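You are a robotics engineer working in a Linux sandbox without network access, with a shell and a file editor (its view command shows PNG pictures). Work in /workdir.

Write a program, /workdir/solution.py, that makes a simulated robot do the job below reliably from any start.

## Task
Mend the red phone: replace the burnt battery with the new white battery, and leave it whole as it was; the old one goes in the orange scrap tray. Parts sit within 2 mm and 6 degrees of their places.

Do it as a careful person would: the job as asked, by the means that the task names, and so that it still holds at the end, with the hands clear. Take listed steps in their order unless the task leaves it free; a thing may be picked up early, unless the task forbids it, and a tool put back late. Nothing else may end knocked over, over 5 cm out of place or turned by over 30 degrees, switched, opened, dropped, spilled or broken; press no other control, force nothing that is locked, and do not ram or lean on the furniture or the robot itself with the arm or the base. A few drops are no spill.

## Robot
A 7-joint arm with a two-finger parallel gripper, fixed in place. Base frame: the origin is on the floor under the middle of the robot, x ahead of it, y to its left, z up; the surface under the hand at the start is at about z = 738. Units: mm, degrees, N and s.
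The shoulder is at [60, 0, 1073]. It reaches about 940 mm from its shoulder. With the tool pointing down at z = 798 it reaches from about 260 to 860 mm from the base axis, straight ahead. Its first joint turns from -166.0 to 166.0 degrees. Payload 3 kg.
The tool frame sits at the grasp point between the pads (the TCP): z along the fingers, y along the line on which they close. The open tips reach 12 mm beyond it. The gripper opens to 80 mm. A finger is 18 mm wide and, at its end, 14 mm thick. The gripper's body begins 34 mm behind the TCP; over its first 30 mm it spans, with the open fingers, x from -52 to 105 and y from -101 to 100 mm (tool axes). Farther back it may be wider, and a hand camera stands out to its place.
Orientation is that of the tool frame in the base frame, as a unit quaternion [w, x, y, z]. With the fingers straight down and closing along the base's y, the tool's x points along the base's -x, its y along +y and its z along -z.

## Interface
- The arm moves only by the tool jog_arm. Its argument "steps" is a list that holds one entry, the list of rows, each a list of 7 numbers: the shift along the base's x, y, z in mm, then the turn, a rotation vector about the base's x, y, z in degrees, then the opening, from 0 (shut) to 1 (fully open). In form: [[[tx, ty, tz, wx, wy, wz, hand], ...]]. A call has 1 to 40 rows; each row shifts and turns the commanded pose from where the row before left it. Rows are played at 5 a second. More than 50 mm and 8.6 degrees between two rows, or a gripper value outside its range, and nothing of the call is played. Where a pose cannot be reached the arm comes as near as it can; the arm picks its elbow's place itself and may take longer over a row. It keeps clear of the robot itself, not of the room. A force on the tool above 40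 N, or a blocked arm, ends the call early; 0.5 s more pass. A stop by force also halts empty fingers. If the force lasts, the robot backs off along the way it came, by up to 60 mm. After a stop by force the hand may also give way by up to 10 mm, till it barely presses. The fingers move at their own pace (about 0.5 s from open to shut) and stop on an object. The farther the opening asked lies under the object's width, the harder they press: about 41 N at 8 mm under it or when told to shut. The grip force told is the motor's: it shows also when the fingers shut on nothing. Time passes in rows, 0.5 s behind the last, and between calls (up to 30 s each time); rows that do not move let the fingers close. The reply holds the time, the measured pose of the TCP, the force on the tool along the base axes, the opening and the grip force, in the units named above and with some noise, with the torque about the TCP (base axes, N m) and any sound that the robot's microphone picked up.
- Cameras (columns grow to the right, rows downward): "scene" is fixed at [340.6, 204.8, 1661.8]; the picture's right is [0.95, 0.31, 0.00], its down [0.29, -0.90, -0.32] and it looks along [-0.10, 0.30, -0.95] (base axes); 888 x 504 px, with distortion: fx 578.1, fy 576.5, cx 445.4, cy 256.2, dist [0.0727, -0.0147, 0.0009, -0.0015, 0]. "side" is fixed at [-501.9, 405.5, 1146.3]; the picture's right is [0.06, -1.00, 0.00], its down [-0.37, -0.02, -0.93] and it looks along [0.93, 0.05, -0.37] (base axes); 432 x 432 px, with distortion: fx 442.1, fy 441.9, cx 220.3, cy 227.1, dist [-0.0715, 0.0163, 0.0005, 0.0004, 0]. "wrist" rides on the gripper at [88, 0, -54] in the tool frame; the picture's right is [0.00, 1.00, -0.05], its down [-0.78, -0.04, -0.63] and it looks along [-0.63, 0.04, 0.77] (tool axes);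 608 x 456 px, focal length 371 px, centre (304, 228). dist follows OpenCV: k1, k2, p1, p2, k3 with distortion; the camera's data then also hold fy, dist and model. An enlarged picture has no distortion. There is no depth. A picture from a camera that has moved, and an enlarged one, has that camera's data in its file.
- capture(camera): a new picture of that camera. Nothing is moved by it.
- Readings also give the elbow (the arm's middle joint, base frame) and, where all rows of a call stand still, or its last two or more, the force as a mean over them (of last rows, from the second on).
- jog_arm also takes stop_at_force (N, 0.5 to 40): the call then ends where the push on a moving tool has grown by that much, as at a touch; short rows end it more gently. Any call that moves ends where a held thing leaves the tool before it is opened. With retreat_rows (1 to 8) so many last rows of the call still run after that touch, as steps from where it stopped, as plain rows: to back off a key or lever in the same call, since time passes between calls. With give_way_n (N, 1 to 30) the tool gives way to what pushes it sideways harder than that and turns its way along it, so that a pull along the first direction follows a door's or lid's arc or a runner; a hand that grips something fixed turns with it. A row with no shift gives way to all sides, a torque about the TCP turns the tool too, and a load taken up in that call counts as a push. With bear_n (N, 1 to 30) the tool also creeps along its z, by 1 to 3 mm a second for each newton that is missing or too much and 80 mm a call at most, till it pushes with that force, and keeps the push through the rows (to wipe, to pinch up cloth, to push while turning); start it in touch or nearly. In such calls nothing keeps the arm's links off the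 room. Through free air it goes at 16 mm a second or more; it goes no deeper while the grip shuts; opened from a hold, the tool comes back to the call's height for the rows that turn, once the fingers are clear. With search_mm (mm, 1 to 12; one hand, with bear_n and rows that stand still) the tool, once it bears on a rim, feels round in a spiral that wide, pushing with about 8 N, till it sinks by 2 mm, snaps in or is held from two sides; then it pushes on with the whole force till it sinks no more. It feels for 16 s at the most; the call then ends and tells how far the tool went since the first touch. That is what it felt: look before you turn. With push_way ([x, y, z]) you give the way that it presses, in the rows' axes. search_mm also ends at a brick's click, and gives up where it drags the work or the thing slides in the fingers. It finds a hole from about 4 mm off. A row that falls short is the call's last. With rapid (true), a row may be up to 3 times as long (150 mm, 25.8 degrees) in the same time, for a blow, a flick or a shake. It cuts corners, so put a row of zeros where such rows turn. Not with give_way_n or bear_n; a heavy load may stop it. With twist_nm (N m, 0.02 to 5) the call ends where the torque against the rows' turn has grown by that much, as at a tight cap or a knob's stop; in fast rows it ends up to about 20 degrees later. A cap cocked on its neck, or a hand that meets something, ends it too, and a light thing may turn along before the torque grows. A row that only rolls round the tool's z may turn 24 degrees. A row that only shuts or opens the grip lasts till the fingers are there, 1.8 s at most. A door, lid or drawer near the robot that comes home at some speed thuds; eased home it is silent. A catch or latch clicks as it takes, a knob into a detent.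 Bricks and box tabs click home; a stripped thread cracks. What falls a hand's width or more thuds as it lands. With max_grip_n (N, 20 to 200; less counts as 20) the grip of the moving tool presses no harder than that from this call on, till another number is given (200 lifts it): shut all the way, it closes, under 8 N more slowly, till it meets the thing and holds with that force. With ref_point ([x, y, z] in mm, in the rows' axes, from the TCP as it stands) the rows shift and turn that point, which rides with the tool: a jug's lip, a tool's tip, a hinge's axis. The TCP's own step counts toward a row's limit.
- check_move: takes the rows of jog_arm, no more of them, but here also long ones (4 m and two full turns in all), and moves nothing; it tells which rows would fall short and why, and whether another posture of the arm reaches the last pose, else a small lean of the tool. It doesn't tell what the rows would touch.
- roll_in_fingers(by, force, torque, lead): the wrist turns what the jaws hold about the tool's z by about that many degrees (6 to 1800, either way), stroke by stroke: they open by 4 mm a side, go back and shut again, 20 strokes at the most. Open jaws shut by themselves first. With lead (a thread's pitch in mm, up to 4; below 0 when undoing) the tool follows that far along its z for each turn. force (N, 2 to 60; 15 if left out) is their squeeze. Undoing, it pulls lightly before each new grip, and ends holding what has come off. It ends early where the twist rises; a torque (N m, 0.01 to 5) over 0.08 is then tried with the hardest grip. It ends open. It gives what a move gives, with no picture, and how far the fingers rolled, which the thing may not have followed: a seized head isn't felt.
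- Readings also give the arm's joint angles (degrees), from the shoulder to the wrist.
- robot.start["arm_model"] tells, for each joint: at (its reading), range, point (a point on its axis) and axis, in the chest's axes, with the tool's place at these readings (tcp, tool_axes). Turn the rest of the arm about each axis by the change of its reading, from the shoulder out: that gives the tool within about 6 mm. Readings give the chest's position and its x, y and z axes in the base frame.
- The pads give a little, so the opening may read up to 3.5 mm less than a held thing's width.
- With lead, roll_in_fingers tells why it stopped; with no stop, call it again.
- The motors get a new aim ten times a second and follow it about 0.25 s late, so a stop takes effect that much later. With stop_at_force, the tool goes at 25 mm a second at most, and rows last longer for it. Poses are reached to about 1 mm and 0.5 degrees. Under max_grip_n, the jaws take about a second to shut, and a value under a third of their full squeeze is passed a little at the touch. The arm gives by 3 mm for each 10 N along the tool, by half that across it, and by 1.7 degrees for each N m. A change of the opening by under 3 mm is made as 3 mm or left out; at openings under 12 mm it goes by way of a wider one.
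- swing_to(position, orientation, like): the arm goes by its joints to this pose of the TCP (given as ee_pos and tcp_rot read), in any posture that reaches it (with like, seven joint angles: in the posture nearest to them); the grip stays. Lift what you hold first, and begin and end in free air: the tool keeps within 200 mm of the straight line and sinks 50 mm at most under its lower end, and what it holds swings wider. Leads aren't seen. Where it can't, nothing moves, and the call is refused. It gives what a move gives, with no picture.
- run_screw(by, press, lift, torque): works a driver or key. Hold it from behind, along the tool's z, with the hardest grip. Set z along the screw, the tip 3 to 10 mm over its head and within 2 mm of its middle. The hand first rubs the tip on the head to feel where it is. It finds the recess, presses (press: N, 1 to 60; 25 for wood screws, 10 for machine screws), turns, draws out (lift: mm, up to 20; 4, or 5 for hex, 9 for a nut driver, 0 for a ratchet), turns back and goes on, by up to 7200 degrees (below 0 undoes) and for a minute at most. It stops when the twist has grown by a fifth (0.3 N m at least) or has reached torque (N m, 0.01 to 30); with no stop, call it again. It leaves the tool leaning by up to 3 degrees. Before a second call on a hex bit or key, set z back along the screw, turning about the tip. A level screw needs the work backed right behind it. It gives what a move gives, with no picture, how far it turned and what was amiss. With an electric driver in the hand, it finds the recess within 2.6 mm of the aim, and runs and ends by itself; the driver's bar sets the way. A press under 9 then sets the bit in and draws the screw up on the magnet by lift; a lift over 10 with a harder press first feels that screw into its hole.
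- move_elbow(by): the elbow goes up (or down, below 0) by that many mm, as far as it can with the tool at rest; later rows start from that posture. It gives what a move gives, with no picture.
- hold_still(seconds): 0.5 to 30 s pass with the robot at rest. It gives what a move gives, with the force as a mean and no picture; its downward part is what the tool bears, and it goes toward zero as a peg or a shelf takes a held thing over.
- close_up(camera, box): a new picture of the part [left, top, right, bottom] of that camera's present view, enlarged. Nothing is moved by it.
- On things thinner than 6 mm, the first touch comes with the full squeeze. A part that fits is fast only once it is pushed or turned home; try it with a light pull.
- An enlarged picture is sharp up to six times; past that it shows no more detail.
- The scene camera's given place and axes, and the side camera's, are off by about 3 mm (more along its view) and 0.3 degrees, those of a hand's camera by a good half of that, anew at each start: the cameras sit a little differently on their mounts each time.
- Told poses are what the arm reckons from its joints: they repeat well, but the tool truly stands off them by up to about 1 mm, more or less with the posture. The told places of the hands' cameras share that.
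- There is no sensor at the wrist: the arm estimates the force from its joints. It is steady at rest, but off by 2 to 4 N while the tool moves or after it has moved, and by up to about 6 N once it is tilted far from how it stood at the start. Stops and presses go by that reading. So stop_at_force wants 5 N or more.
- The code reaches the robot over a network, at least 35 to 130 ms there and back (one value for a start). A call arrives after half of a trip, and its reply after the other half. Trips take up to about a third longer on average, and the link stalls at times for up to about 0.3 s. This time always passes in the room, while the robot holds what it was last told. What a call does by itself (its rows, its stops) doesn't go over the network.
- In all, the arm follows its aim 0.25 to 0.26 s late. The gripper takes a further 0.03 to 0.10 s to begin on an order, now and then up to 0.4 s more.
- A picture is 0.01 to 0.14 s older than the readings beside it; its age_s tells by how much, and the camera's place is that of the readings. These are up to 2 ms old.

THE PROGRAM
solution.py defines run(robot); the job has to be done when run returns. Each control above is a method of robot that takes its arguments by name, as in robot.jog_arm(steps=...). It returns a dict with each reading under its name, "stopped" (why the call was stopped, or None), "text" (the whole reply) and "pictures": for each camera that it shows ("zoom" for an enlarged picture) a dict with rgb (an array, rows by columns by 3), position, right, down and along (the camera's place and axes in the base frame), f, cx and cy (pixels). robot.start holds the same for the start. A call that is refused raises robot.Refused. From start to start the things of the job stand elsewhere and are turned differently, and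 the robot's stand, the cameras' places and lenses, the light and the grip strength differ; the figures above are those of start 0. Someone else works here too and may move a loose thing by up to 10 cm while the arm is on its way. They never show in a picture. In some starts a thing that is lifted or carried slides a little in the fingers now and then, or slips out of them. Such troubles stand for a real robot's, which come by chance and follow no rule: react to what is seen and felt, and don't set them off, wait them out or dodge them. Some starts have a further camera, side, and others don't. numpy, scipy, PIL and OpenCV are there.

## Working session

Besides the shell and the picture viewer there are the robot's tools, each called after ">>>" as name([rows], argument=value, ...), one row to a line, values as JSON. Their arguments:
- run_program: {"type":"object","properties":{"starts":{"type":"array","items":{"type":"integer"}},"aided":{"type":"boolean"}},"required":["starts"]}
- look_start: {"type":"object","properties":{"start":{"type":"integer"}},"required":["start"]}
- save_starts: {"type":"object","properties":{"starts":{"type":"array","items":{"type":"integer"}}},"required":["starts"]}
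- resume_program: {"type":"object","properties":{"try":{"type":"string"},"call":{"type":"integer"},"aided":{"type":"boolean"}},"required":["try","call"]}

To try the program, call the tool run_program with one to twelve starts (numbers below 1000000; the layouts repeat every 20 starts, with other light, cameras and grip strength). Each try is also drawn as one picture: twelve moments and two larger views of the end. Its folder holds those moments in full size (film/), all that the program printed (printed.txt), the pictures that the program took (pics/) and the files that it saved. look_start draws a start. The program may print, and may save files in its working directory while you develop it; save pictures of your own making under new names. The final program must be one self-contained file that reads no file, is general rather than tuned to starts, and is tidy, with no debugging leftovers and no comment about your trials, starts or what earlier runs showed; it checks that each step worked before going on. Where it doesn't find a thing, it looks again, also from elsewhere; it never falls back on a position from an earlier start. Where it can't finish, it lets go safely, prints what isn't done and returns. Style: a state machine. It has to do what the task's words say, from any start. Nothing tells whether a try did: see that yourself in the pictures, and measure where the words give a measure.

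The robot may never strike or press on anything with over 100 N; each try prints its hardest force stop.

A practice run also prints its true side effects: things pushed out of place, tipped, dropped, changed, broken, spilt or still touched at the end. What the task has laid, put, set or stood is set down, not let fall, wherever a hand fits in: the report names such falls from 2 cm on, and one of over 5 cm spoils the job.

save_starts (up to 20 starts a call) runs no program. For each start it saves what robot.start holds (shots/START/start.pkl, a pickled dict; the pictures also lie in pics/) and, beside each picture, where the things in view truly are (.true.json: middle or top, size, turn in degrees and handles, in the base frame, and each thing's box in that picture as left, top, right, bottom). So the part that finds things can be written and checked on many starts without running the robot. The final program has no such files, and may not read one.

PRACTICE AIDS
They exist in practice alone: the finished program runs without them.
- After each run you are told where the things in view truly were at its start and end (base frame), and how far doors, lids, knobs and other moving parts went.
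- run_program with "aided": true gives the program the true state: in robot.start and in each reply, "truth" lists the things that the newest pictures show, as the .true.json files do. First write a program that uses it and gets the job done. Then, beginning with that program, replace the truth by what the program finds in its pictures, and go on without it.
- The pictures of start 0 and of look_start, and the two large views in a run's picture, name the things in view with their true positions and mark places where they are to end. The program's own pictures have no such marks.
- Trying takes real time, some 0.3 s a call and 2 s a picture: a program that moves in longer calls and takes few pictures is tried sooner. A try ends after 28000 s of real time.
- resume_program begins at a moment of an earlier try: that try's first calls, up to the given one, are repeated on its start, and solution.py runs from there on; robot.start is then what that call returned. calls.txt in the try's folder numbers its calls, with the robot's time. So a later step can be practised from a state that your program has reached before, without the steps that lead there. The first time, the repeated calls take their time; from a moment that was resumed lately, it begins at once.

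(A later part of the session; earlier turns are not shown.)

```bash
cd /workdir && cat src/g_job.py
```

```text
# --------------------------------------------------------------------- job

@dataclass
class Grip:
    """A way to take a part."""
    hand: np.ndarray    # with the tips level with the part's top
    turn: int           # of the hand on the part; at 90 or 270 degrees it takes the ends
    span: float         # of the part between the fingers
    opening: float
    slant: float        # how far the part's edges then lie over and under the tips
    depth: float        # how far the tips should get down beside the lower edge
    cost: float


@dataclass
class Attempts:
    """What has been tried in the present job."""
    sought_at: list = field(default_factory=list)       # frames at which the part was not
    dragged_from: list = field(default_factory=list)    # frames at which it lay badly
    gripped_at: list = field(default_factory=list)      # hand poses of missed grips since
    failed: object = None                               # the state that failed last


class Repair:
    """The state machine: each state is a method that returns the next state.

    find_phone, measure_phone, then for each job: begin_job, [search], locate,
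    [feel_seat or drag], grip, lift, and park, or scrap and check_tray, or insert,
    press and inspect; then end_job.  After the last job comes finish.  A state that
    fails raises Trouble, which leads to recover or, after many setbacks, to give_up.
    """

    def __init__(self, robot):
        self.robot = robot
        self.arm = Arm(robot)
        self.eyes = Eyes(robot, self.arm)
        self.things = make_things()
        self.cover, self.inner, self.link, self.old, self.new, self.tray = self.things
        self.jobs = [(self.cover, self.park), (self.inner, self.park), (self.link, self.park),
                     (self.old, self.scrap), (self.new, self.insert), (self.link, self.insert),
                     (self.inner, self.insert), (self.cover, self.insert)]
        self.bench = None       # on the table under the phone, with y away from the robot
        self.floorplan = None
        self.relief = None
        self.chosen = None      # the grip for the present part
        self.held = None        # the part's frame as seen from the hand, while it is held
        self.attempts = Attempts()

    @property
    def part(self):
        """The part of the present job; the last check is about the burnt battery."""
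        return self.jobs[0][0] if self.jobs else self.old

    @property
    def placing(self):
        """The state that puts the present part where it is to go."""
        return self.jobs[0][1]

    @property
    def clear_height(self):
        """Above this, nothing on the table is in the way."""
        return self.bench[2, 3] + self.cover.scale * PHONE_TOP + 12

    def run(self):
        state = self.find_phone
        while state:
            try:
                state = state()
            except (Trouble, self.robot.Refused) as trouble:
                print(f"{self.part.name}, {state.__name__}: {trouble}")
                self.attempts.failed = state
                self.part.setbacks += 1
                state = self.recover if self.part.setbacks <= MOST_SETBACKS else self.give_up

    # States: finding the phone

    def find_phone(self):
        """Looks from afar, then makes sure from above with the hand camera."""
        cover, found = self.cover, []
        outline = Thing(cover.name, cover.size, cover.patches[:1])
        for camera in ("scene", "wrist"):
            found += outline.spot(self.eyes.look(camera), pose(UP * (TABLE_ABOUT + PHONE_TOP)),
                                  (950, 950), 4, 7, range(0, 180, 6), 4)
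        for guess in sorted(found, reverse=True)[:3]:
            if guess.score < 0.6 or apart(guess.frame, self.arm.shoulder) > REACH:
                continue
            view = self.eyes.look_down_on(self.bench_under(guess.frame) @ pose(SURVEY_SPOTS[0]))
            rough = cover.spot(view, guess.frame, (40, 40), 1.5, 4, range(0, 360, 4))[0]
            match = cover.fit([view], rough.frame, (5, 5, 0, 0, 0, 5), (5, 3, 2), 0.05)
            if min(rough.score, match.score) > 0.7 and abs(match.scale - 1) < 0.12:
                cover.frame, cover.scale = match.frame, match.scale
                return self.measure_phone
        raise Trouble("the phone is not seen")

    def measure_phone(self):
        """Close views and a touch give the phone's pose, its scale and the camera's error."""
        cover, arm, views = self.cover, self.arm, []
        stands = [cover.frame @ pose(yaw=turn) @ pose((30, 0, 60) if turn % 180 else (0, 0, 45))
                  for turn in (0, 90, 180, 270)]
        across = min(stands[1::2], key=lambda stand: abs(arm.wrist_twist(stand)))
        for stand in sorted([stands[0], across, stands[2]], key=arm.wrist_twist, reverse=True):
            arm.move(arm.eased(stand))
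            views.append(self.eyes.look())
        match = cover.fit(views, cover.frame, (5, 5, 10, 0, 0, 3), (10, 6, 3, 1.5),
                          0.05, CAMERA_PLAY)
        cover.frame, cover.scale = match.frame, match.scale

        arm.move(pose(place(cover.frame) + 25 * UP, yaw_of(arm.aim)), opening=0)
        if arm.touch(cover.frame[2, 3] + 4, beyond=15) is None:
            raise Trouble("the phone is not felt")
        top = arm.height
        arm.rise(top + 8)
        arm.set_fingers(FULL_OPEN)
        views.append(self.eyes.look())
        match = cover.fit(views, at_height(cover.frame, top), (5, 5, 0, 0, 0, 3), (5, 3, 1.5, 1),
                          0.05, CAMERA_PLAY)
        if match.score < 0.7:
            raise Trouble("the views of the phone disagree")

        self.eyes.error = match.camera_error
        for part in (cover, self.inner, self.link, self.old):
            part.scale, part.seated, part.lost = match.scale, True, False
            part.frame = part.seat = match.frame @ pose(match.scale * np.array(part.in_phone))
        self.new.scale = match.scale
        self.bench = self.bench_under(match.frame)
        return self.begin_job

    # States: taking a part

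    def begin_job(self):
        if not self.jobs:
            return self.finish
        self.new.seat = self.old.seat
        if self.part.lost:
            return self.search
        if self.placing != self.insert:
            self.survey()
        return self.locate

    def search(self):
        self.find(self.part)
        return self.end_job if self.part is self.old and self.is_scrapped() else self.locate

    def locate(self):
        """Finds the part exactly by close views, and chooses how to take it."""
        part = self.part
        self.choose_grip()
        if part.seated:
            view = self.hover(part.frame, self.chosen.turn)
            if part is self.old:
                part.first_sight = (view, part.frame)
            if part is self.old or self.looks_seated(view):
                return self.feel_seat
            part.seated = False

        turn = self.chosen.turn + 90 * len(self.attempts.sought_at)
        first = self.hover(part.frame, turn)
        aside = np.copysign(35, between(self.arm.hand, self.arm.shoulder)[1, 3])
        second = self.hover(moved(part.frame, aside * self.arm.hand[:3, 1]), turn)
        match = part.sight([first, second])
        if match.score < 0.55:
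            self.attempts.sought_at.append(part.frame)
            part.lost = True
            raise Trouble("it is not where it was")
        leans = np.abs(match.frame[2, :2]) * part.half > 0.8       # less is within the error
        part.frame = pose(place(match.frame), *(angles(match.frame) * (1, *leans)))
        if part is self.old and self.is_scrapped(margin=6):
            return self.end_job
        self.choose_grip()
        if self.placing == self.insert and self.attempts.failed != self.press and self.is_at_seat():
            return self.press
        return self.drag if self.wants_dragging() else self.grip

    def feel_seat(self):
        """Notes by a touch how high the seated part's top is."""
        part, arm, on_top = self.part, self.arm, self.chosen.hand
        arm.move(at_height(on_top, arm.aim[2, 3]), opening=0)
        higher = arm.touch(on_top[2, 3])
        if higher is None or abs(higher) > 3:
            raise Trouble("it is not felt where it was seen")
        part.frame = part.seat = moved(part.frame, higher * UP)
        self.chosen.hand = moved(on_top, higher * UP)
        arm.rise(arm.height + 4)
        return self.grip

    def drag(self):
        """Draws the part to where the fingers can get round it, with the tips on its top."""
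        part, arm = self.part, self.arm
        part.setbacks += 1
        self.attempts.gripped_at.clear()
        self.attempts.dragged_from.append(part.frame)
        shift = self.relief.way_out(part, self.attempts.dragged_from)
        hand = self.relief.hold_for_dragging(part, shift, self.chosen.turn)
        arm.move(at_height(hand, arm.aim[2, 3]), opening=0)
        if arm.touch(hand[2, 3] + 0.4 * tilt_of(part.frame), beyond=40) is None:
            raise Trouble("it is not felt where it was seen")
        arm.rub(shift)
        part.frame = at_height(moved(level(part.frame), shift), arm.height)
        arm.rise(self.clear_height + 10)
        return self.locate

    def grip(self):
        part, arm, chosen = self.part, self.arm, self.chosen
        least, wanted = part.grip_depth
        self.attempts.gripped_at.append(chosen.hand)
        above = 4 + chosen.slant
        start = chosen.hand @ pose(UP * above)
        arm.opening = chosen.opening
        if not part.seated:
            arm.move(at_height(start, arm.aim[2, 3]))
            if arm.feel_toward(start, step=3.5, force=8):
                raise Trouble("the hand met something")
        arm.settle(start)
        if arm.feel_toward(arm.aim @ pose(-UP * (above + wanted + chosen.slant))):
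            arm.unwedge()
        if -between(chosen.hand, arm.hand)[2, 3] < least:
            raise Trouble("a finger landed on something")
        arm.set_fingers(chosen.span - 2)        # so that they meet it softly
        arm.set_fingers(0, GRIP_N + 5 * min(part.setbacks, 3))
        if not -3 < arm.width - chosen.span < 1 + 0.3 * chosen.slant:
            raise Trouble(f"the fingers shut to {arm.width:.1f} mm")
        self.held = between(arm.hand, part.frame)
        return self.lift

    def lift(self):
        part, arm = self.part, self.arm
        part.seated = False
        if arm.feel_toward(at_height(arm.aim, arm.height + 16), step=1.2, force=MOST_PULL_N):
            self.let_go()
            raise Trouble("it does not come loose")
        self.check_hold()
        self.floorplan.vacate(part)
        self.attempts = Attempts()
        arm.rise(self.carry_height(arm.aim))
        return self.placing

    # States: putting it somewhere

    def park(self):
        for _ in range(4):
            frame = self.floorplan.parking_place(self.part, self.arm, self.held)
            self.carry_over(frame)
            self.check_hold()
            height = self.lay(frame)
            self.floorplan.occupy(frame, self.part.half)
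            if height is not None and height < 3.5:
                self.let_go()
                return self.end_job
        raise Trouble("no place was level")

    def scrap(self):
        tray, arm = self.tray, self.arm
        for _ in range(3):
            if tray.lost:
                return self.set_aside("the tray is not in sight")
            diagonal = wrap(4 * (yaw_of(tray.frame) + 45 - yaw_of(arm.aim))) / 4
            middle = pose(place(tray.frame), yaw_of(arm.aim) + diagonal)
            self.carry_over(middle @ pose((-20, 0, 0), yaw_of(self.held)))
            view, _ = self.check_hold()
            view.hide(apply(arm.hand @ self.held, self.old.box(3)))
            self.spot_tray(view, middle, (70, 70), 0.6)
            if not tray.lost and apart(tray.frame, middle) < 12:
                break
        floor = at_height(tray.frame, self.bench[2, 3] + TRAY_FLOOR + self.old.measures[2])
        height = self.lay(pose(place(floor), yaw_of(arm.aim @ self.held)))
        if height is None or height > 12:
            return self.set_aside("the tray's floor is not felt")
        self.let_go()
        return self.check_tray

    def check_tray(self):
        self.find(self.old)
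        if not self.is_scrapped():
            raise Trouble("it is not seen in the tray")
        return self.end_job

    def insert(self):
        """Lays the part in its seat, trying a little to each side if it rests on a rim."""
        part, arm = self.part, self.arm
        if self.chosen.turn % 180:
            return self.set_aside("it is held by its ends")
        if part.stand is None and self.chosen.depth > part.grip_depth[0]:
            part.stand = part.frame
        self.carry_over(part.seat)
        _, sits_well = self.check_hold()
        if not sits_well:
            return self.set_aside("it sits badly in the fingers")
        heights = {}
        for shift in SEAT_TRIES + (None,):
            x, y = shift or min(heights, key=lambda tried: heights[tried] + 0.5 * any(tried))
            if heights:
                arm.rise(arm.height + 7)
                arm.move(moved(arm.aim, -3 * UP))
            height = heights[shift] = self.lay(part.seat @ pose((x, y, 0)))
            if height is None:
                return self.set_aside("the seat is not felt")
            if height < (4.5 if part.snaps else 1.4):
                break
        self.let_go()
        return self.press

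    def press(self):
        """Presses the part home with shut fingers, till its top is as low as it was."""
        part, arm = self.part, self.arm
        home = part.seat[2, 3]
        arm.sounds = ""
        arm.move(at_height(part.seat @ pose(yaw=self.chosen.turn), arm.aim[2, 3]), opening=0)
        at_rest = arm.force[2]
        proud = arm.touch(home, beyond=4)
        if proud is None or proud > 4.5:
            raise Trouble("it is not felt in its seat")
        touching = arm.aim
        for _ in range(16):
            pushing = arm.force[2] - at_rest
            is_home = arm.height < home + 0.35 and pushing > 8 and not part.snaps
            if is_home or "snap" in arm.sounds or pushing > MOST_PUSH_N:
                break
            arm.lean(1.2)
        arm.move(at_height(touching, arm.height - 1.5), step=2.0)
        proud = arm.height - home
        arm.rise(home + 8)
        if abs(proud) > 0.6:
            raise Trouble(f"it stands {proud:.1f} mm proud")
        return self.inspect

    def inspect(self):
        part = self.part
        if not self.looks_seated(self.hover(part.seat, self.chosen.turn)):
            raise Trouble("it does not look seated")
        part.frame, part.seated = part.seat, True
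        return self.end_job

    def end_job(self):
        self.jobs.pop(0)
        self.attempts = Attempts()
        return self.begin_job

    # States: setbacks and endings

    def recover(self):
        """Frees the hand and begins the present job anew, looking before it acts."""
        self.free_hand()
        if self.bench is None:
            bearing = LOOKOUTS[(self.cover.setbacks - 1) % len(LOOKOUTS)]
            self.arm.rise(self.arm.home[2, 3])
            self.arm.travel(self.arm.shoulder @ pose(yaw=bearing) @ pose((480, 0, 0)))
            return self.find_phone
        is_unseen = self.attempts.failed in (self.search, self.check_tray)
        is_unseen |= len(self.attempts.sought_at) >= 3
        if len(self.jobs) > 1 and self.part is self.old and is_unseen:
            self.jobs.append(self.jobs[0])      # the phone need not wait for it
            return self.end_job
        return self.begin_job

    def give_up(self):
        try:
            self.free_hand()
            self.arm.rise(self.arm.height + 80)
        except (Trouble, self.robot.Refused) as trouble:
            print(f"The hand could not be cleared: {trouble}")
        left = [f"{state.__name__} the {part.name}" for part, state in self.jobs]
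        print("Not done:", ", ".join(left or ["see the burnt battery in the tray"]))

    def finish(self):
        """Takes the hand up and looks once more."""
        self.find(self.old)
        if not self.is_scrapped(margin=0):
            self.jobs.append((self.old, self.scrap))
            raise Trouble("it is no longer in the tray")
        print("The battery is replaced and the phone is whole.")

    # Helpers: looking

    def bench_under(self, cover):
        away = self.arm.bearing(cover) - 90 - yaw_of(cover)
        return cover @ pose(-UP * self.cover.scale * PHONE_TOP, 90 * round(away / 90))

    def wide_view(self, spot):
        self.arm.rise(self.clear_height + 20)
        view = self.eyes.look_down_on(self.bench @ pose(spot))
        if spot == SURVEY_SPOTS[0]:
            self.floorplan = self.floorplan or Floorplan(view, self.bench)
            self.floorplan.update(view)
        if spot == SURVEY_SPOTS[0] or self.tray.lost:
            self.spot_tray(view, self.bench, (380, 300), 0.72)
        return view

    def survey(self):
        """Renews the floor plan and the tray's place."""
        for spot in SURVEY_SPOTS:
            self.wide_view(spot)
            if not (self.tray.lost and self.part is self.old):
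                return
        self.tray.setbacks += 1
        raise Trouble("the tray is not seen anywhere")

    def spot_tray(self, view, around, half, enough):
        """Looks for a small and a large tray; after each search in vain, a fainter one will do."""
        tray, found = self.tray, []
        rim = at_height(around, self.bench[2, 3] + tray.size[2])
        for model in (replace(tray, scale=scale) for scale in (0.96, 1.05)):
            for rough in model.spot(view, rim, half, 3, 9, range(0, 90, 6), 2):
                match = model.fit([view], rough.frame, (8, 8, 0, 0, 0, 5), (10, 6, 3), 0.03)
                found.append(replace(match, score=0.7 * rough.score + 0.3 * match.score))
        best = max(found)
        tray.frame, tray.scale = best.frame, float(np.clip(best.scale, 0.92, 1.08))
        tray.lost = best.score < enough - 0.04 * min(tray.setbacks, 3)

    def find(self, part):
        """Looks for the part in wide views, from one place after another."""
        def worth(match):
            if (between(self.bench, match.frame)[1, 3] > self.floorplan.back + 20
                    or apart(match.frame, self.arm.shoulder) > REACH + 50):
                return 0.0
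            in_vain = sum(apart(match.frame, at) < 20 for at in self.attempts.sought_at)
            return match.score - 0.1 * in_vain

        part.lost, found = True, []
        plane = moved(self.bench, UP * (10 + part.measures[2]))
        for spot in SURVEY_SPOTS:
            found += part.spot(self.wide_view(spot), plane, (380, 280), 2, 4, range(0, 360, 6), 4)
            if max(map(worth, found)) > 0.72 and not (part is self.old and self.tray.lost):
                break
        if part.frame is not None:      # if it leans, it may show only as a change on the bench
            known = self.blocks() + [(self.cover.seat, self.cover.half)]
            found += [Match(0.45 + 0.2 * share, pose((x, y, plane[2, 3]), yaw_of(part.frame)))
                      for share, (x, y, _) in self.floorplan.changes(known)]
        best = max(found, key=worth)
        if worth(best) < 0.45:
            raise Trouble("it is not seen anywhere")
        is_reversed = part.ends_alike and abs(yaw_of(between(part.frame, best.frame))) > 90
        part.frame, part.lost = best.frame @ pose(yaw=180 * is_reversed), False

    def hover(self, frame, turn):
        """A close view of the frame, with the hand turned on it so far as the wrist allows."""
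        above = at_height(level(frame), max(frame[2, 3] + 40, self.clear_height)) @ pose(yaw=turn)
        self.arm.rise(self.clear_height)
        self.arm.move(self.arm.eased(above), opening=FULL_OPEN)
        return self.eyes.look()

    def is_scrapped(self, margin=20):
        """Whether the burnt battery's middle is under the tray's rim and that far inside it."""
        tray, middle = self.tray, place(self.old.frame)
        return (not tray.lost and middle[2] < tray.frame[2, 3]
                and within(tray.frame, tray.half - margin, middle))

    def lies_on_phone(self):
        return within(self.cover.seat, self.cover.half, place(self.part.frame))

    def is_at_seat(self, frame=None):
        off = between(self.part.seat, self.part.frame if frame is None else frame)
        return np.hypot(*off[:2, 3]) < 1.5 and off[2, 3] < 2 and abs(yaw_of(off)) < 2.5

    def looks_seated(self, view):
        match = self.part.fit([view], self.part.seat, (2, 2, 0, 0, 0, 1), (2.5, 1.5, 1))
        return match.score > 0.5 and self.is_at_seat(match.frame)

    # Helpers: handling

    def blocks(self):
        """The tops and half sizes of the other things whose places are known."""
        return [(thing.frame, thing.half)
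                for thing in self.things if thing is not self.part and not thing.lost]

    def map_relief(self):
        phone, scale = at_height(self.cover.seat, self.bench[2, 3]), self.cover.scale
        holder = [(moved(phone, UP * scale * height), scale * np.array(half))
                  for half, height in HOLDER]
        self.relief = Relief(self.floorplan, holder + self.blocks())

    def rated_grip(self, across, along, turn, gap, lean):
        part, arm = self.part, self.arm
        length, width, thickness = part.measures
        span = length if across else width
        deep_enough = min(part.grip_depth[1], 0.75 * thickness)
        on_part = pose(yaw=across) @ pose((part.scale * along, 0, 0), turn)
        square = part.frame @ on_part
        hand = pose(place(square), *(angles(square) * (1, lean, lean)))
        hand = self.relief.kept_clear(hand, margin=8 + thickness)
        slant = abs(between(hand, square)[2, 1]) * span / 2
        depth = self.relief.room_under(apply(hand, finger_tracks(span, gap))).min() - slant
        tight = self.relief.room_under(apply(hand, finger_tracks(span, gap + 3))) < deep_enough

        twist = max(abs(arm.wrist_twist(frame @ on_part)) for frame in (part.frame, part.seat))
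        is_out_of_view = along * np.cos(np.radians(turn)) < 0
        misses = sum(apart(hand, at) < 8 and abs(between(hand, at)[1, 1]) > 0.5
                     for at in self.attempts.gripped_at)
        cost = (twist + 5 * max(twist - 150, 0) + 160 * is_out_of_view + 2.5 * across
                + 2 * self.floorplan.overhang(hand) + 3 * tilt_of(between(hand, square))
                + 3 * abs(abs(along) - part.grips[0]) + 20 * (GAP - gap)
                + 400 * np.clip(1 - depth / deep_enough, 0, 1) + 600 * tight.mean()
                + 250 * misses)
        return Grip(hand, across + turn, span, span + 2 * gap, slant, depth, cost)

    def choose_grip(self):
        part = self.part
        self.map_relief()
        places, gaps = (part.grips[:1], [GAP]) if part.seated else (part.grips, [GAP, 1.5])
        if part is self.link and apart(part.frame, part.seat) < 8:
            gaps = [0.8]        # the fingers then land on the socket's rim, and don't grip it
        by_ends_too = part.measures[0] + 2 * GAP < FULL_OPEN and not self.lies_on_phone()
        ways = product((0, 90) if by_ends_too else (0,), places, (0, 180), gaps, (1, 0.5))
        self.chosen = min((self.rated_grip(*way) for way in ways), key=lambda grip: grip.cost)

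    def wants_dragging(self):
        part, attempts = self.part, self.attempts
        if part.setbacks >= MOST_SETBACKS:
            return False
        if self.lies_on_phone():
            return len(attempts.gripped_at) >= 3
        if attempts.dragged_from and not attempts.gripped_at:
            if tilt_of(part.frame) < 4 or apart(attempts.dragged_from[-1], part.frame) < 4:
                return False
        return self.chosen.depth < part.grip_depth[0] or len(attempts.gripped_at) >= 2

    def is_holding(self):
        return self.held is not None and self.arm.width > self.chosen.span - 4

    def check_hold(self):
        """Sees how the part sits in the fingers; gives the view and whether it sits well."""
        part, arm = self.part, self.arm
        view = self.eyes.look()
        if not self.is_holding():
            raise Trouble("it slipped out of the fingers")
        turn, pitch = self.chosen.turn, np.degrees(np.arcsin(self.held[0, 2]))
        squared = pose(place(self.held) * (1, 0, 1), pitch=pitch) @ pose(yaw=-turn)
        guesses = [self.held] + [pose((x, 0, z), pitch=dip) @ squared for x, z, dip in SLIDES]
        play = (0.5, 2, 2, 1.5, 1, 0.7) if turn % 180 else (2, 0.5, 2, 1, 1.5, 0.7)
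        matches = [part.fit([view], arm.hand @ guess, play, (2.5, 1.5, 1, 0.7))
                   for guess in guesses]
        match = max(matches, key=lambda each: each.score + 0.03 * (each is matches[0]))
        if match.score > 0.5:
            self.held = between(arm.hand, match.frame)
        slid = abs(abs(self.held[0, 3]) - part.scale * part.grips[0])
        return view, match.score > 0.4 and slid < 8 and tilt_of(self.held) < 7

    def lowest(self, hand):
        """The lowest height of the fingers and the held part, with the hand at that pose."""
        fingertips = finger_tracks(self.chosen.span, 0)
        return apply(hand, np.vstack([fingertips, apply(self.held, self.part.box())]))[:, 2].min()

    def carry_height(self, hand):
        return self.clear_height + max(hand[2, 3] - self.lowest(hand), 0)

    def carry_over(self, frame):
        """Long parts go end first, so that they can't roll over an edge if they fall."""
        arm, (length, width, _) = self.arm, self.part.measures
        now, to_hand = arm.hand @ self.held, np.linalg.inv(self.held)

        def winding(stops):
            twists = [arm.wrist_twist(stop @ to_hand) for stop in (now, *stops)]
            return np.abs(np.diff(twists)).sum() + 10 * np.maximum(np.abs(twists) - 140, 0).sum()

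        stops = [frame]
        if length > 2 * width and apart(now, frame) > 30:
            stops = min(([pose(place(end), heading(now, frame) + turn) for end in (now, frame)]
                         + stops for turn in (0, 180)), key=winding)
        for stop in stops:
            goal = self.relief.kept_clear(at_height(stop, frame[2, 3]) @ to_hand)
            arm.rise(max(self.carry_height(arm.aim), self.carry_height(goal)) - 2)
            arm.move(at_height(goal, self.carry_height(goal)))

    def lay(self, frame):
        """Lowers the held part till it rests; tells how far over the frame that is, or None."""
        goal = self.relief.kept_clear(frame @ np.linalg.inv(self.held))
        dip = frame[2, 3] - self.part.measures[2] - self.lowest(goal)
        self.arm.settle(at_height(goal, self.arm.aim[2, 3]))
        height = self.arm.touch(goal[2, 3] + dip, beyond=7 + dip)
        if not self.is_holding():
            raise Trouble("it slipped out of the fingers")
        return height

    def let_go(self):
        part, arm = self.part, self.arm
        arm.rise(arm.height)
        part.frame, self.held = arm.hand @ self.held, None
        arm.withdraw(self.chosen.span + 2 * GAP, max(part.frame[2, 3], arm.height) + 7)

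    def set_aside(self, reason):
        """Has the held part parked first, so that the hand can look around and take it anew."""
        if self.part.setbacks >= MOST_SETBACKS:
            raise Trouble(reason)
        print(f"{self.part.name}: {reason}")
        self.part.setbacks += 1
        self.jobs.insert(0, (self.part, self.park))
        return self.park

    def free_hand(self):
        """Sets down whatever is still held, and takes the hand up."""
        part, arm = self.part, self.arm
        if self.is_holding():
            arm.feel_toward(at_height(arm.aim, self.bench[2, 3] - 3), step=1.5)
            self.let_go()
        elif self.held is not None:
            part.frame, part.lost, self.held = arm.hand @ self.held, True, None
        if arm.opening == 0 and arm.width > 2:
            arm.set_fingers(arm.width + 2 * GAP)
        arm.rise(arm.height + 20 if self.bench is None else max(arm.height + 10, self.clear_height))


def run(robot):
    Repair(robot).run()
```

```bash
cd /workdir && cat src/a_geom.py src/b_arm.py src/c_view.py
```

```text
"""Replaces the burnt battery of the red phone and closes the phone again.

The back cover, the inner cover and the ribbon link are taken off and parked on
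free ground.  The burnt battery goes in the scrap tray, the white one in its
place, and the parked parts are pressed home again in the reverse order.

Poses are 4 x 4 matrices in the base frame, in mm.  A part's frame sits in the
middle of its top face, with z up and x along it, away from the phone's lens
end.  The hand's frame sits between the fingertips, with z up along the
fingers, y along their stroke and x away from the hand camera.
"""
from dataclasses import dataclass, field, replace
from itertools import product

import cv2
import numpy as np
from scipy import ndimage
from scipy.optimize import least_squares, minimize
from scipy.spatial.transform import Rotation

UP = np.array([0.0, 0.0, 1.0])

# The robot
TIP = 12.0                  # the fingertips' reach beyond the TCP
FULL_OPEN = 80.0
FINGER = (18.0, 14.0)       # a fingertip's width and thickness
HAND_BODY = ((-105, -101, 46), (52, 101, 46))       # corners of its underside
HAND_RADIUS = 110.0
HAND_LENGTH = 225.0         # from the wrist to the fingertips
REACH = 790.0               # from the shoulder, level, with the fingers straight down
WRIST_MIDDLE = -40.0        # about the middle of the last joint's range, degrees
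MAST = (-163.0, 172.0)      # on the robot's stand
ROUND_THE_MAST = ((70, -40, 80, 80, 5, 130, 60),        # joint angles that lead the forearm
                  (75, -90, 45, 110, 5, 140, 40),       # from behind the mast to the front
                  (75, -90, -10, 140, 0, 140, 35),
                  (50, -30, 0, 135, 0, 75, 10))
CAMERA_PLAY = (1.5, 1.5, 3.5, 0.2, 0.2, 0.2)    # how far the hand camera's data may be off

# The bench
TABLE_ABOUT = 738.0         # only to begin the search; heights are then seen and felt
PHONE_TOP = 34.5            # over the table, in its holder
HOLDER = (((89, 47), 11), ((89, 17), 23), ((61, 28), 25))   # half sizes and heights of its steps
MAT = 4.0
CLUTTER = 10.0              # the height taken for whatever else is not bare ground
TRAY_FLOOR = 4.0

# The way of working
GAP = 4.0                   # between a part and the fingers that go down beside it
BRINK = 35.0                # no part's middle is dragged nearer to the table's edge
GRIP_N = 30
DRAG_N = 8
MOST_PULL_N = 32
MOST_PUSH_N = 28
MOST_SETBACKS = 14          # with one part
LOOKOUTS = (70, 35, 0, -35, -70)    # bearings from which to look for the phone, degrees
SURVEY_SPOTS = ((-10, -25, 0), (-150, -25, 0), (130, -25, 0), (0, -130, 0))
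SEAT_TRIES = ((0, 0), (1.2, 0), (-1.2, 0), (0, 1.2), (0, -1.2), (1, 1), (-1, -1), (1, -1), (-1, 1))
LEANS = ((0, 0), (12, 0), (-12, 0), (0, 16), (0, -16), (26, 0), (-26, 0), (0, 32), (0, -32))
SLIDES = ((0, 0, 0), (0, -2.5, 0), (0, -5, 0), (4, 0, 0), (-4, 0, 0),      # along, up, pitch
          (0, 0, 5), (0, 0, -5), (0, 0, -10))


class Trouble(Exception):
    """A step did not work; the state machine decides how to go on."""


# ---------------------------------------------------------------- geometry

def pose(xyz=(0, 0, 0), yaw=0.0, pitch=0.0, roll=0.0):
    result = np.eye(4)
    result[:3, :3] = Rotation.from_euler("ZYX", [yaw, pitch, roll], degrees=True).as_matrix()
    result[:3, 3] = xyz
    return result


def angles(frame):
    """Yaw, pitch and roll in degrees."""
    return Rotation.from_matrix(frame[:3, :3]).as_euler("ZYX", degrees=True)


def place(frame):
    return frame[:3, 3].copy()


def yaw_of(frame):
    return float(np.degrees(np.arctan2(frame[1, 0], frame[0, 0])))


def tilt_of(frame):
    return float(np.degrees(np.arccos(np.clip(frame[2, 2], -1, 1))))


def wrap(degrees):
    return (degrees + 180.0) % 360.0 - 180.0


def moved(frame, shift):
    return pose(shift) @ frame


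def level(frame):
    return pose(place(frame), yaw_of(frame))


def at_height(frame, z):
    return moved(frame, UP * (z - frame[2, 3]))


def nudged(frame, change):
    """The frame after a shift and a turn (a rotation vector) in its own axes."""
    step = np.eye(4)
    step[:3, :3] = cv2.Rodrigues(np.radians(np.asarray(change[3:6], float)))[0]
    step[:3, 3] = change[:3]
    return frame @ step


def apply(frame, points):
    return np.asarray(points, float) @ frame[:3, :3].T + frame[:3, 3]


def between(first, second):
    """The second frame as seen from the first."""
    return np.linalg.inv(first) @ second


def apart(first, second):
    """The distance between two frames, seen from above."""
    return float(np.linalg.norm(first[:2, 3] - second[:2, 3]))


def heading(first, second):
    """The yaw of the way from one frame to another."""
    x, y, _ = place(second) - place(first)
    return float(np.degrees(np.arctan2(y, x)))


def within(frame, half, points):
    """Which points lie over a rectangle of the frame's x-y plane."""
    return (np.abs(apply(np.linalg.inv(frame), points)[..., :2]) <= half).all(-1)


def grid(half, step):
    """Points that cover a rectangle of a frame's x-y plane, as rows of y."""
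    x, y = np.meshgrid(*(np.arange(-int(h / step), int(h / step) + 1) * step for h in half))
    return np.dstack([x, y, np.zeros_like(x)])


def corners(low, high):
    return np.array(list(product(*zip(low, high))))


def filling(low, high, step):
    """Points all through a box, its corners among them."""
    return np.array(list(product(*(np.linspace(a, b, int(np.ceil((b - a) / step)) + 1)
                                   for a, b in zip(low, high)))))


def finger_tracks(width, gap):
    """Points that the fingertips pass as they shut on a part of that width."""
    tip = filling((-FINGER[0] / 2, width / 2 + 1, 0),
                  (FINGER[0] / 2, width / 2 + gap + FINGER[1], 0), 3)
    return np.vstack([tip, -tip])


TOOL_TO_HAND = pose((0, 0, TIP), pitch=180)
HAND_TO_TOOL = np.linalg.inv(TOOL_TO_HAND)


# --------------------------------------------------------------------- arm

class Arm:
    """Moves the hand and keeps track of its aim, its readings and sounds."""

    def __init__(self, robot):
        self.robot = robot
        self.reading = robot.start
        self.aim = self.home = self.hand
        self.opening = FULL_OPEN
        self.sounds = ""
        self.model = robot.start["arm_model"]
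        self.chest = pose(robot.start["chest position"])
        self.chest[:3, :3] = np.transpose(robot.start["chest axes"])
        self.shoulder = self.chest @ pose(self.model["point"][0])

    @property
    def hand(self):
        tool = pose(self.reading["ee_pos"])
        tool[:3, :3] = Rotation.from_quat(np.roll(self.reading["tcp_rot"], -1)).as_matrix()
        return tool @ TOOL_TO_HAND

    @property
    def height(self):
        return self.hand[2, 3]

    @property
    def width(self):
        return self.reading["gripper_width"]

    @property
    def force(self):
        return np.array(self.reading["force"])

    def note(self, reply):
        self.sounds += " " + str(reply.get("heard") or "")
        if "joint angles" in reply:
            self.reading = reply
        return reply

    def bearing(self, frame):
        return heading(self.shoulder, frame)

    def wrist_twist(self, frame):
        """About how far the last joint stands from the middle of its range."""
        return wrap(self.bearing(frame) - yaw_of(frame) - WRIST_MIDDLE)

    def eased(self, frame):
        """The hand's pose, turned back so far that the wrist is well within its range."""
        twist = self.wrist_twist(frame)
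        return frame @ pose(yaw=twist - np.clip(twist, -130, 130))

    def drawn_in(self, frame):
        """The hand's pose, brought so near to the shoulder that the arm need not stretch."""
        way = place(self.shoulder) - apply(frame, HAND_LENGTH * UP)
        return moved(frame, way * max(1 - (REACH - 15) / np.linalg.norm(way), 0))

    def _hand_at(self, joints):
        """The hand's pose at these joint angles."""
        hand, model = self.home, self.model
        for point, axis, first, now in reversed(
                list(zip(model["point"], model["axis"], model["at"], joints))):
            pivot = self.chest @ pose(point)
            hand = nudged(pivot, (0, 0, 0, *np.multiply(axis, now - first))) @ between(pivot, hand)
        return hand

    def _is_behind_mast(self):
        """The forearm's slim part runs about 95 mm to the left of its middle line."""
        elbow = pose(self.reading["elbow"])
        forearm = elbow @ pose(yaw=heading(elbow, self.hand))
        ahead, left, _ = place(between(forearm, pose((*MAST, 0))))
        return ahead > 0 and left < 95

    def _angles(self, frame):
        """The frame's angles, with the yaw wound as the wrist can reach it."""
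        result = angles(frame)
        result[0] = self.bearing(frame) - WRIST_MIDDLE - self.wrist_twist(frame)
        return result

    def _line(self, start, goal, step):
        """Hand poses from start to goal, at most step mm apart."""
        begin, end = self._angles(start), self._angles(goal)
        shift = place(goal) - place(start)
        count = int(max(np.linalg.norm(shift) / step, np.abs(end - begin).sum() / 8.0)) + 1
        return [pose(place(start) + shift * share, *(begin + (end - begin) * share))
                for share in np.arange(1, count + 1) / count]

    def _rows(self, path):
        """The rows that lead along a list of hand poses, and the aim that they end at."""
        tool, rows = self.aim @ HAND_TO_TOOL, []
        for frame in path:
            goal = frame @ HAND_TO_TOOL
            shift = np.round(place(goal) - place(tool), 1)
            turn = Rotation.from_matrix(goal[:3, :3] @ tool[:3, :3].T)
            turn = np.round(turn.as_rotvec(degrees=True), 1)
            tool[:3, :3] = Rotation.from_rotvec(turn, degrees=True).as_matrix() @ tool[:3, :3]
            tool[:3, 3] += shift
            rows.append([*shift.tolist(), *turn.tolist(), float(self.opening / FULL_OPEN)])
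        return rows, tool @ TOOL_TO_HAND

    def _follow(self, path, **options):
        """Plays a list of hand poses; tells whether a touch ended it."""
        for first in range(0, len(path), 40):
            rows, end = self._rows(path[first:first + 40])
            reply = self.note(self.robot.jog_arm(steps=[rows], **options))
            stopped = reply["stopped"] or ""
            if "row's line" in stopped:
                way, gone = place(end) - place(self.aim), place(self.hand) - place(self.aim)
                self.aim = moved(self.aim, way * (gone @ way) / max(way @ way, 1e-6))
                return True
            if stopped:
                self.aim = self.hand
                if "stop_at_force" in options and "force" in stopped:
                    return True
                raise Trouble(stopped.split(";")[0])
            if "out of reach" in reply["text"]:
                self.aim = self.hand
                self.note(self.robot.move_elbow(by=200))
                raise Trouble("a pose was out of reach")
            self.aim = end
        return False

    def _take_up_drift(self):
        """In free air: after a touch the robot may have shifted its aim by giving way."""
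        error = place(self.hand) - place(self.aim)
        self.aim = moved(self.aim, error - np.clip(error, -0.8, 0.8))

    def _swing(self, goal, joints):
        """Goes to the goal in a posture like these joint angles, if the robot finds a way."""
        tool = goal @ HAND_TO_TOOL
        turn = np.roll(Rotation.from_matrix(tool[:3, :3]).as_quat(), 1)
        try:
            self.note(self.robot.swing_to(position=place(tool).tolist(),
                                          orientation=turn.tolist(), like=list(joints)))
        except self.robot.Refused:
            return
        self.aim = self.hand
        if self.reading["stopped"]:
            raise Trouble(self.reading["stopped"])

    def move(self, goal, step=30.0, opening=None):
        """Goes to the goal in a straight line and comes to rest."""
        if opening is not None:
            self.opening = opening
        self._follow(self._line(self.aim, goal, step) + [goal] * 2)

    def travel(self, goal):
        """Goes to a pose high over the table; by the joints if the elbow has strayed."""
        has_strayed = abs(self.reading["joint angles"][2]) > 35
        if self._is_behind_mast():
            for joints in ROUND_THE_MAST:
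                self._swing(self._hand_at(joints), joints)
        if has_strayed:
            self.rise(goal[2, 3] - 120)
            last_joint = self.wrist_twist(goal) + WRIST_MIDDLE
            self._swing(goal, (self.bearing(goal), 0, 0, 120, 0, 55, last_joint))
        self.move(goal, step=40.0)

    def settle(self, goal):
        """Goes to the goal and corrects the aim till the measured pose agrees from above."""
        self.move(goal)
        for _ in range(4):
            shift = (place(goal) - place(self.hand)) * (1, 1, 0)
            turn = wrap(yaw_of(goal) - yaw_of(self.hand))
            if np.linalg.norm(shift) <= 0.5 and abs(turn) <= 0.4:
                break
            turn *= abs(turn) > 0.3
            self.move(moved(self.aim, np.clip(0.7 * shift, -1.5, 1.5)) @ pose(yaw=0.7 * turn))

    def feel_toward(self, goal, step=0.7, force=5.0):
        """Goes slowly to the goal; tells whether something held the hand back."""
        return self._follow(self._line(self.aim, goal, step), stop_at_force=force)

    def touch(self, expected, beyond=7.0):
        """Goes down till the hand rests; tells how far over the expected height, or None."""
        for _ in range(4):
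            near = at_height(self.aim, min(expected + 4, self.aim[2, 3]))
            path = (self._line(self.aim, near, 3.5)
                    + self._line(near, at_height(near, expected - beyond), 0.7))
            if not self._follow(path, stop_at_force=5.0):
                return None
            first = self.height
            self.move(at_height(self.aim, first - 1.6))
            if first - self.height < 0.8:
                break
        return self.height - expected

    def lean(self, depth):
        """Aims that much deeper, giving way to what pushes the hand sideways."""
        self.move(moved(self.aim, np.append(np.clip(0.1 * self.force[:2], -0.5, 0.5), -depth)))

    def rub(self, shift):
        """Shifts the fingertips while they bear lightly on what is under them."""
        path = self._line(self.aim, moved(self.aim, shift), 2.0)
        self._follow([self.aim] * 3 + path + path[-1:] * 2, bear_n=DRAG_N)
        self.aim = at_height(self.aim, self.height)

    def rise(self, z):
        into_free_air = z > self.height + 3
        if self.aim[2, 3] < z:
            self.move(at_height(self.aim, z), step=12.0)
        if into_free_air:
            self._take_up_drift()

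    def unwedge(self):
        """Fingers with a slanting stroke must be off the ground before they open or shut."""
        slope = abs(self.aim[2, 1])
        if slope > 0.025:
            self.move(at_height(self.aim, self.height + 1 + GAP * slope))

    def withdraw(self, opening, z):
        """Opens the fingers and draws them up to z, wider if they catch on something."""
        for wider in (0, 4, 8):
            self.set_fingers(opening + wider)
            still_gripping = self.reading["grip_force"] > 5 and self.width > self.opening
            if not (still_gripping or self.feel_toward(at_height(self.aim, z), 3.0, 10.0 + wider)):
                self._take_up_drift()
                return
        raise Trouble("the fingers do not come free")

    def set_fingers(self, opening, squeeze=GRIP_N):
        self.opening = min(opening, FULL_OPEN)
        self._follow([self.aim] * 2, max_grip_n=squeeze)


# ------------------------------------------------------------------ seeing

RED = np.array([1.0, -1.0, 0.0])        # weights on the logarithms of red, green and blue
WARM = np.array([1.0, 0.0, -1.0])
GREEN = np.array([-0.7, 1.0, -0.3])
BLUE = np.array([0.0, 0.0, 1.0])
LIGHT = np.array([0.34, 0.33, 0.33])
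UNSEEN = 0.4                            # what a hidden border counts; a clear one counts 1


class View:
    """A picture with its camera; tells the colour seen at places in the room."""

    def __init__(self, picture):
        self.colour = np.log(picture["rgb"].astype(np.float32) + 12)
        self.clear = np.ones(self.colour.shape[:2], np.uint8)
        self.camera = pose(picture["position"])
        self.camera[:3, :3] = np.transpose([picture[axis] for axis in ("right", "down", "along")])
        self.focal = np.array([picture["f"], picture.get("fy", picture["f"])])
        self.middle = np.array([picture["cx"], picture["cy"]]) - 0.5
        self.distortion = picture.get("dist", np.zeros(5))

    def project(self, points, camera=None):
        local = apply(np.linalg.inv(self.camera if camera is None else camera), points)
        flat = np.clip(local[..., :2] / np.maximum(local[..., 2:], 1), -1.2, 1.2)
        x, y = np.moveaxis(flat, -1, 0)
        k1, k2, p1, p2, k3 = self.distortion
        r2 = x * x + y * y
        gain = 1 + r2 * (k1 + r2 * (k2 + r2 * k3))
        bent = np.stack([x * gain + 2 * p1 * x * y + p2 * (r2 + 2 * x * x),
                         y * gain + 2 * p2 * x * y + p1 * (r2 + 2 * y * y)], -1)
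        return bent * self.focal + self.middle

    def read(self, pixels):
        """The colours at a table of pixels, and which of them are in view."""
        pixels = pixels.astype(np.float32)
        return (cv2.remap(self.colour, pixels, None, cv2.INTER_LINEAR, None, cv2.BORDER_REPLICATE),
                cv2.remap(self.clear, pixels, None, cv2.INTER_NEAREST) > 0)

    def plan(self, frame, half, step):
        """The frame's x-y plane as if seen from straight above."""
        return self.read(self.project(apply(frame, grid(half, step))))

    def slopes(self, frame, half, step):
        """Like plan, but how the red changes along x and y, which shadows hardly affect."""
        colour, seen = self.plan(frame, half, step)
        return np.dstack(np.gradient(cv2.GaussianBlur(colour[..., 0], None, 1.0))), seen

    def hide(self, points):
        """Leaves out the part of the picture that these points enclose."""
        hull = cv2.convexHull(np.round(self.project(points)).astype(np.int32))
        cv2.fillConvexPoly(self.clear, hull, 0)

    def hide_fingers(self, hand, width):
        tip = corners((-11, width / 2 - 1.5, -1.5), (11, width / 2 + 16, 22))
        shank = corners((-12, width / 2 + 2, 20), (12, width / 2 + 20, 20))
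        root = corners((-14, width / 2, 48), (14, width / 2 + 30, 48))
        for side, points in product((-1, 1), (tip, np.vstack([shank, root]))):
            self.hide(apply(hand, points * (1, side, 1)))
```

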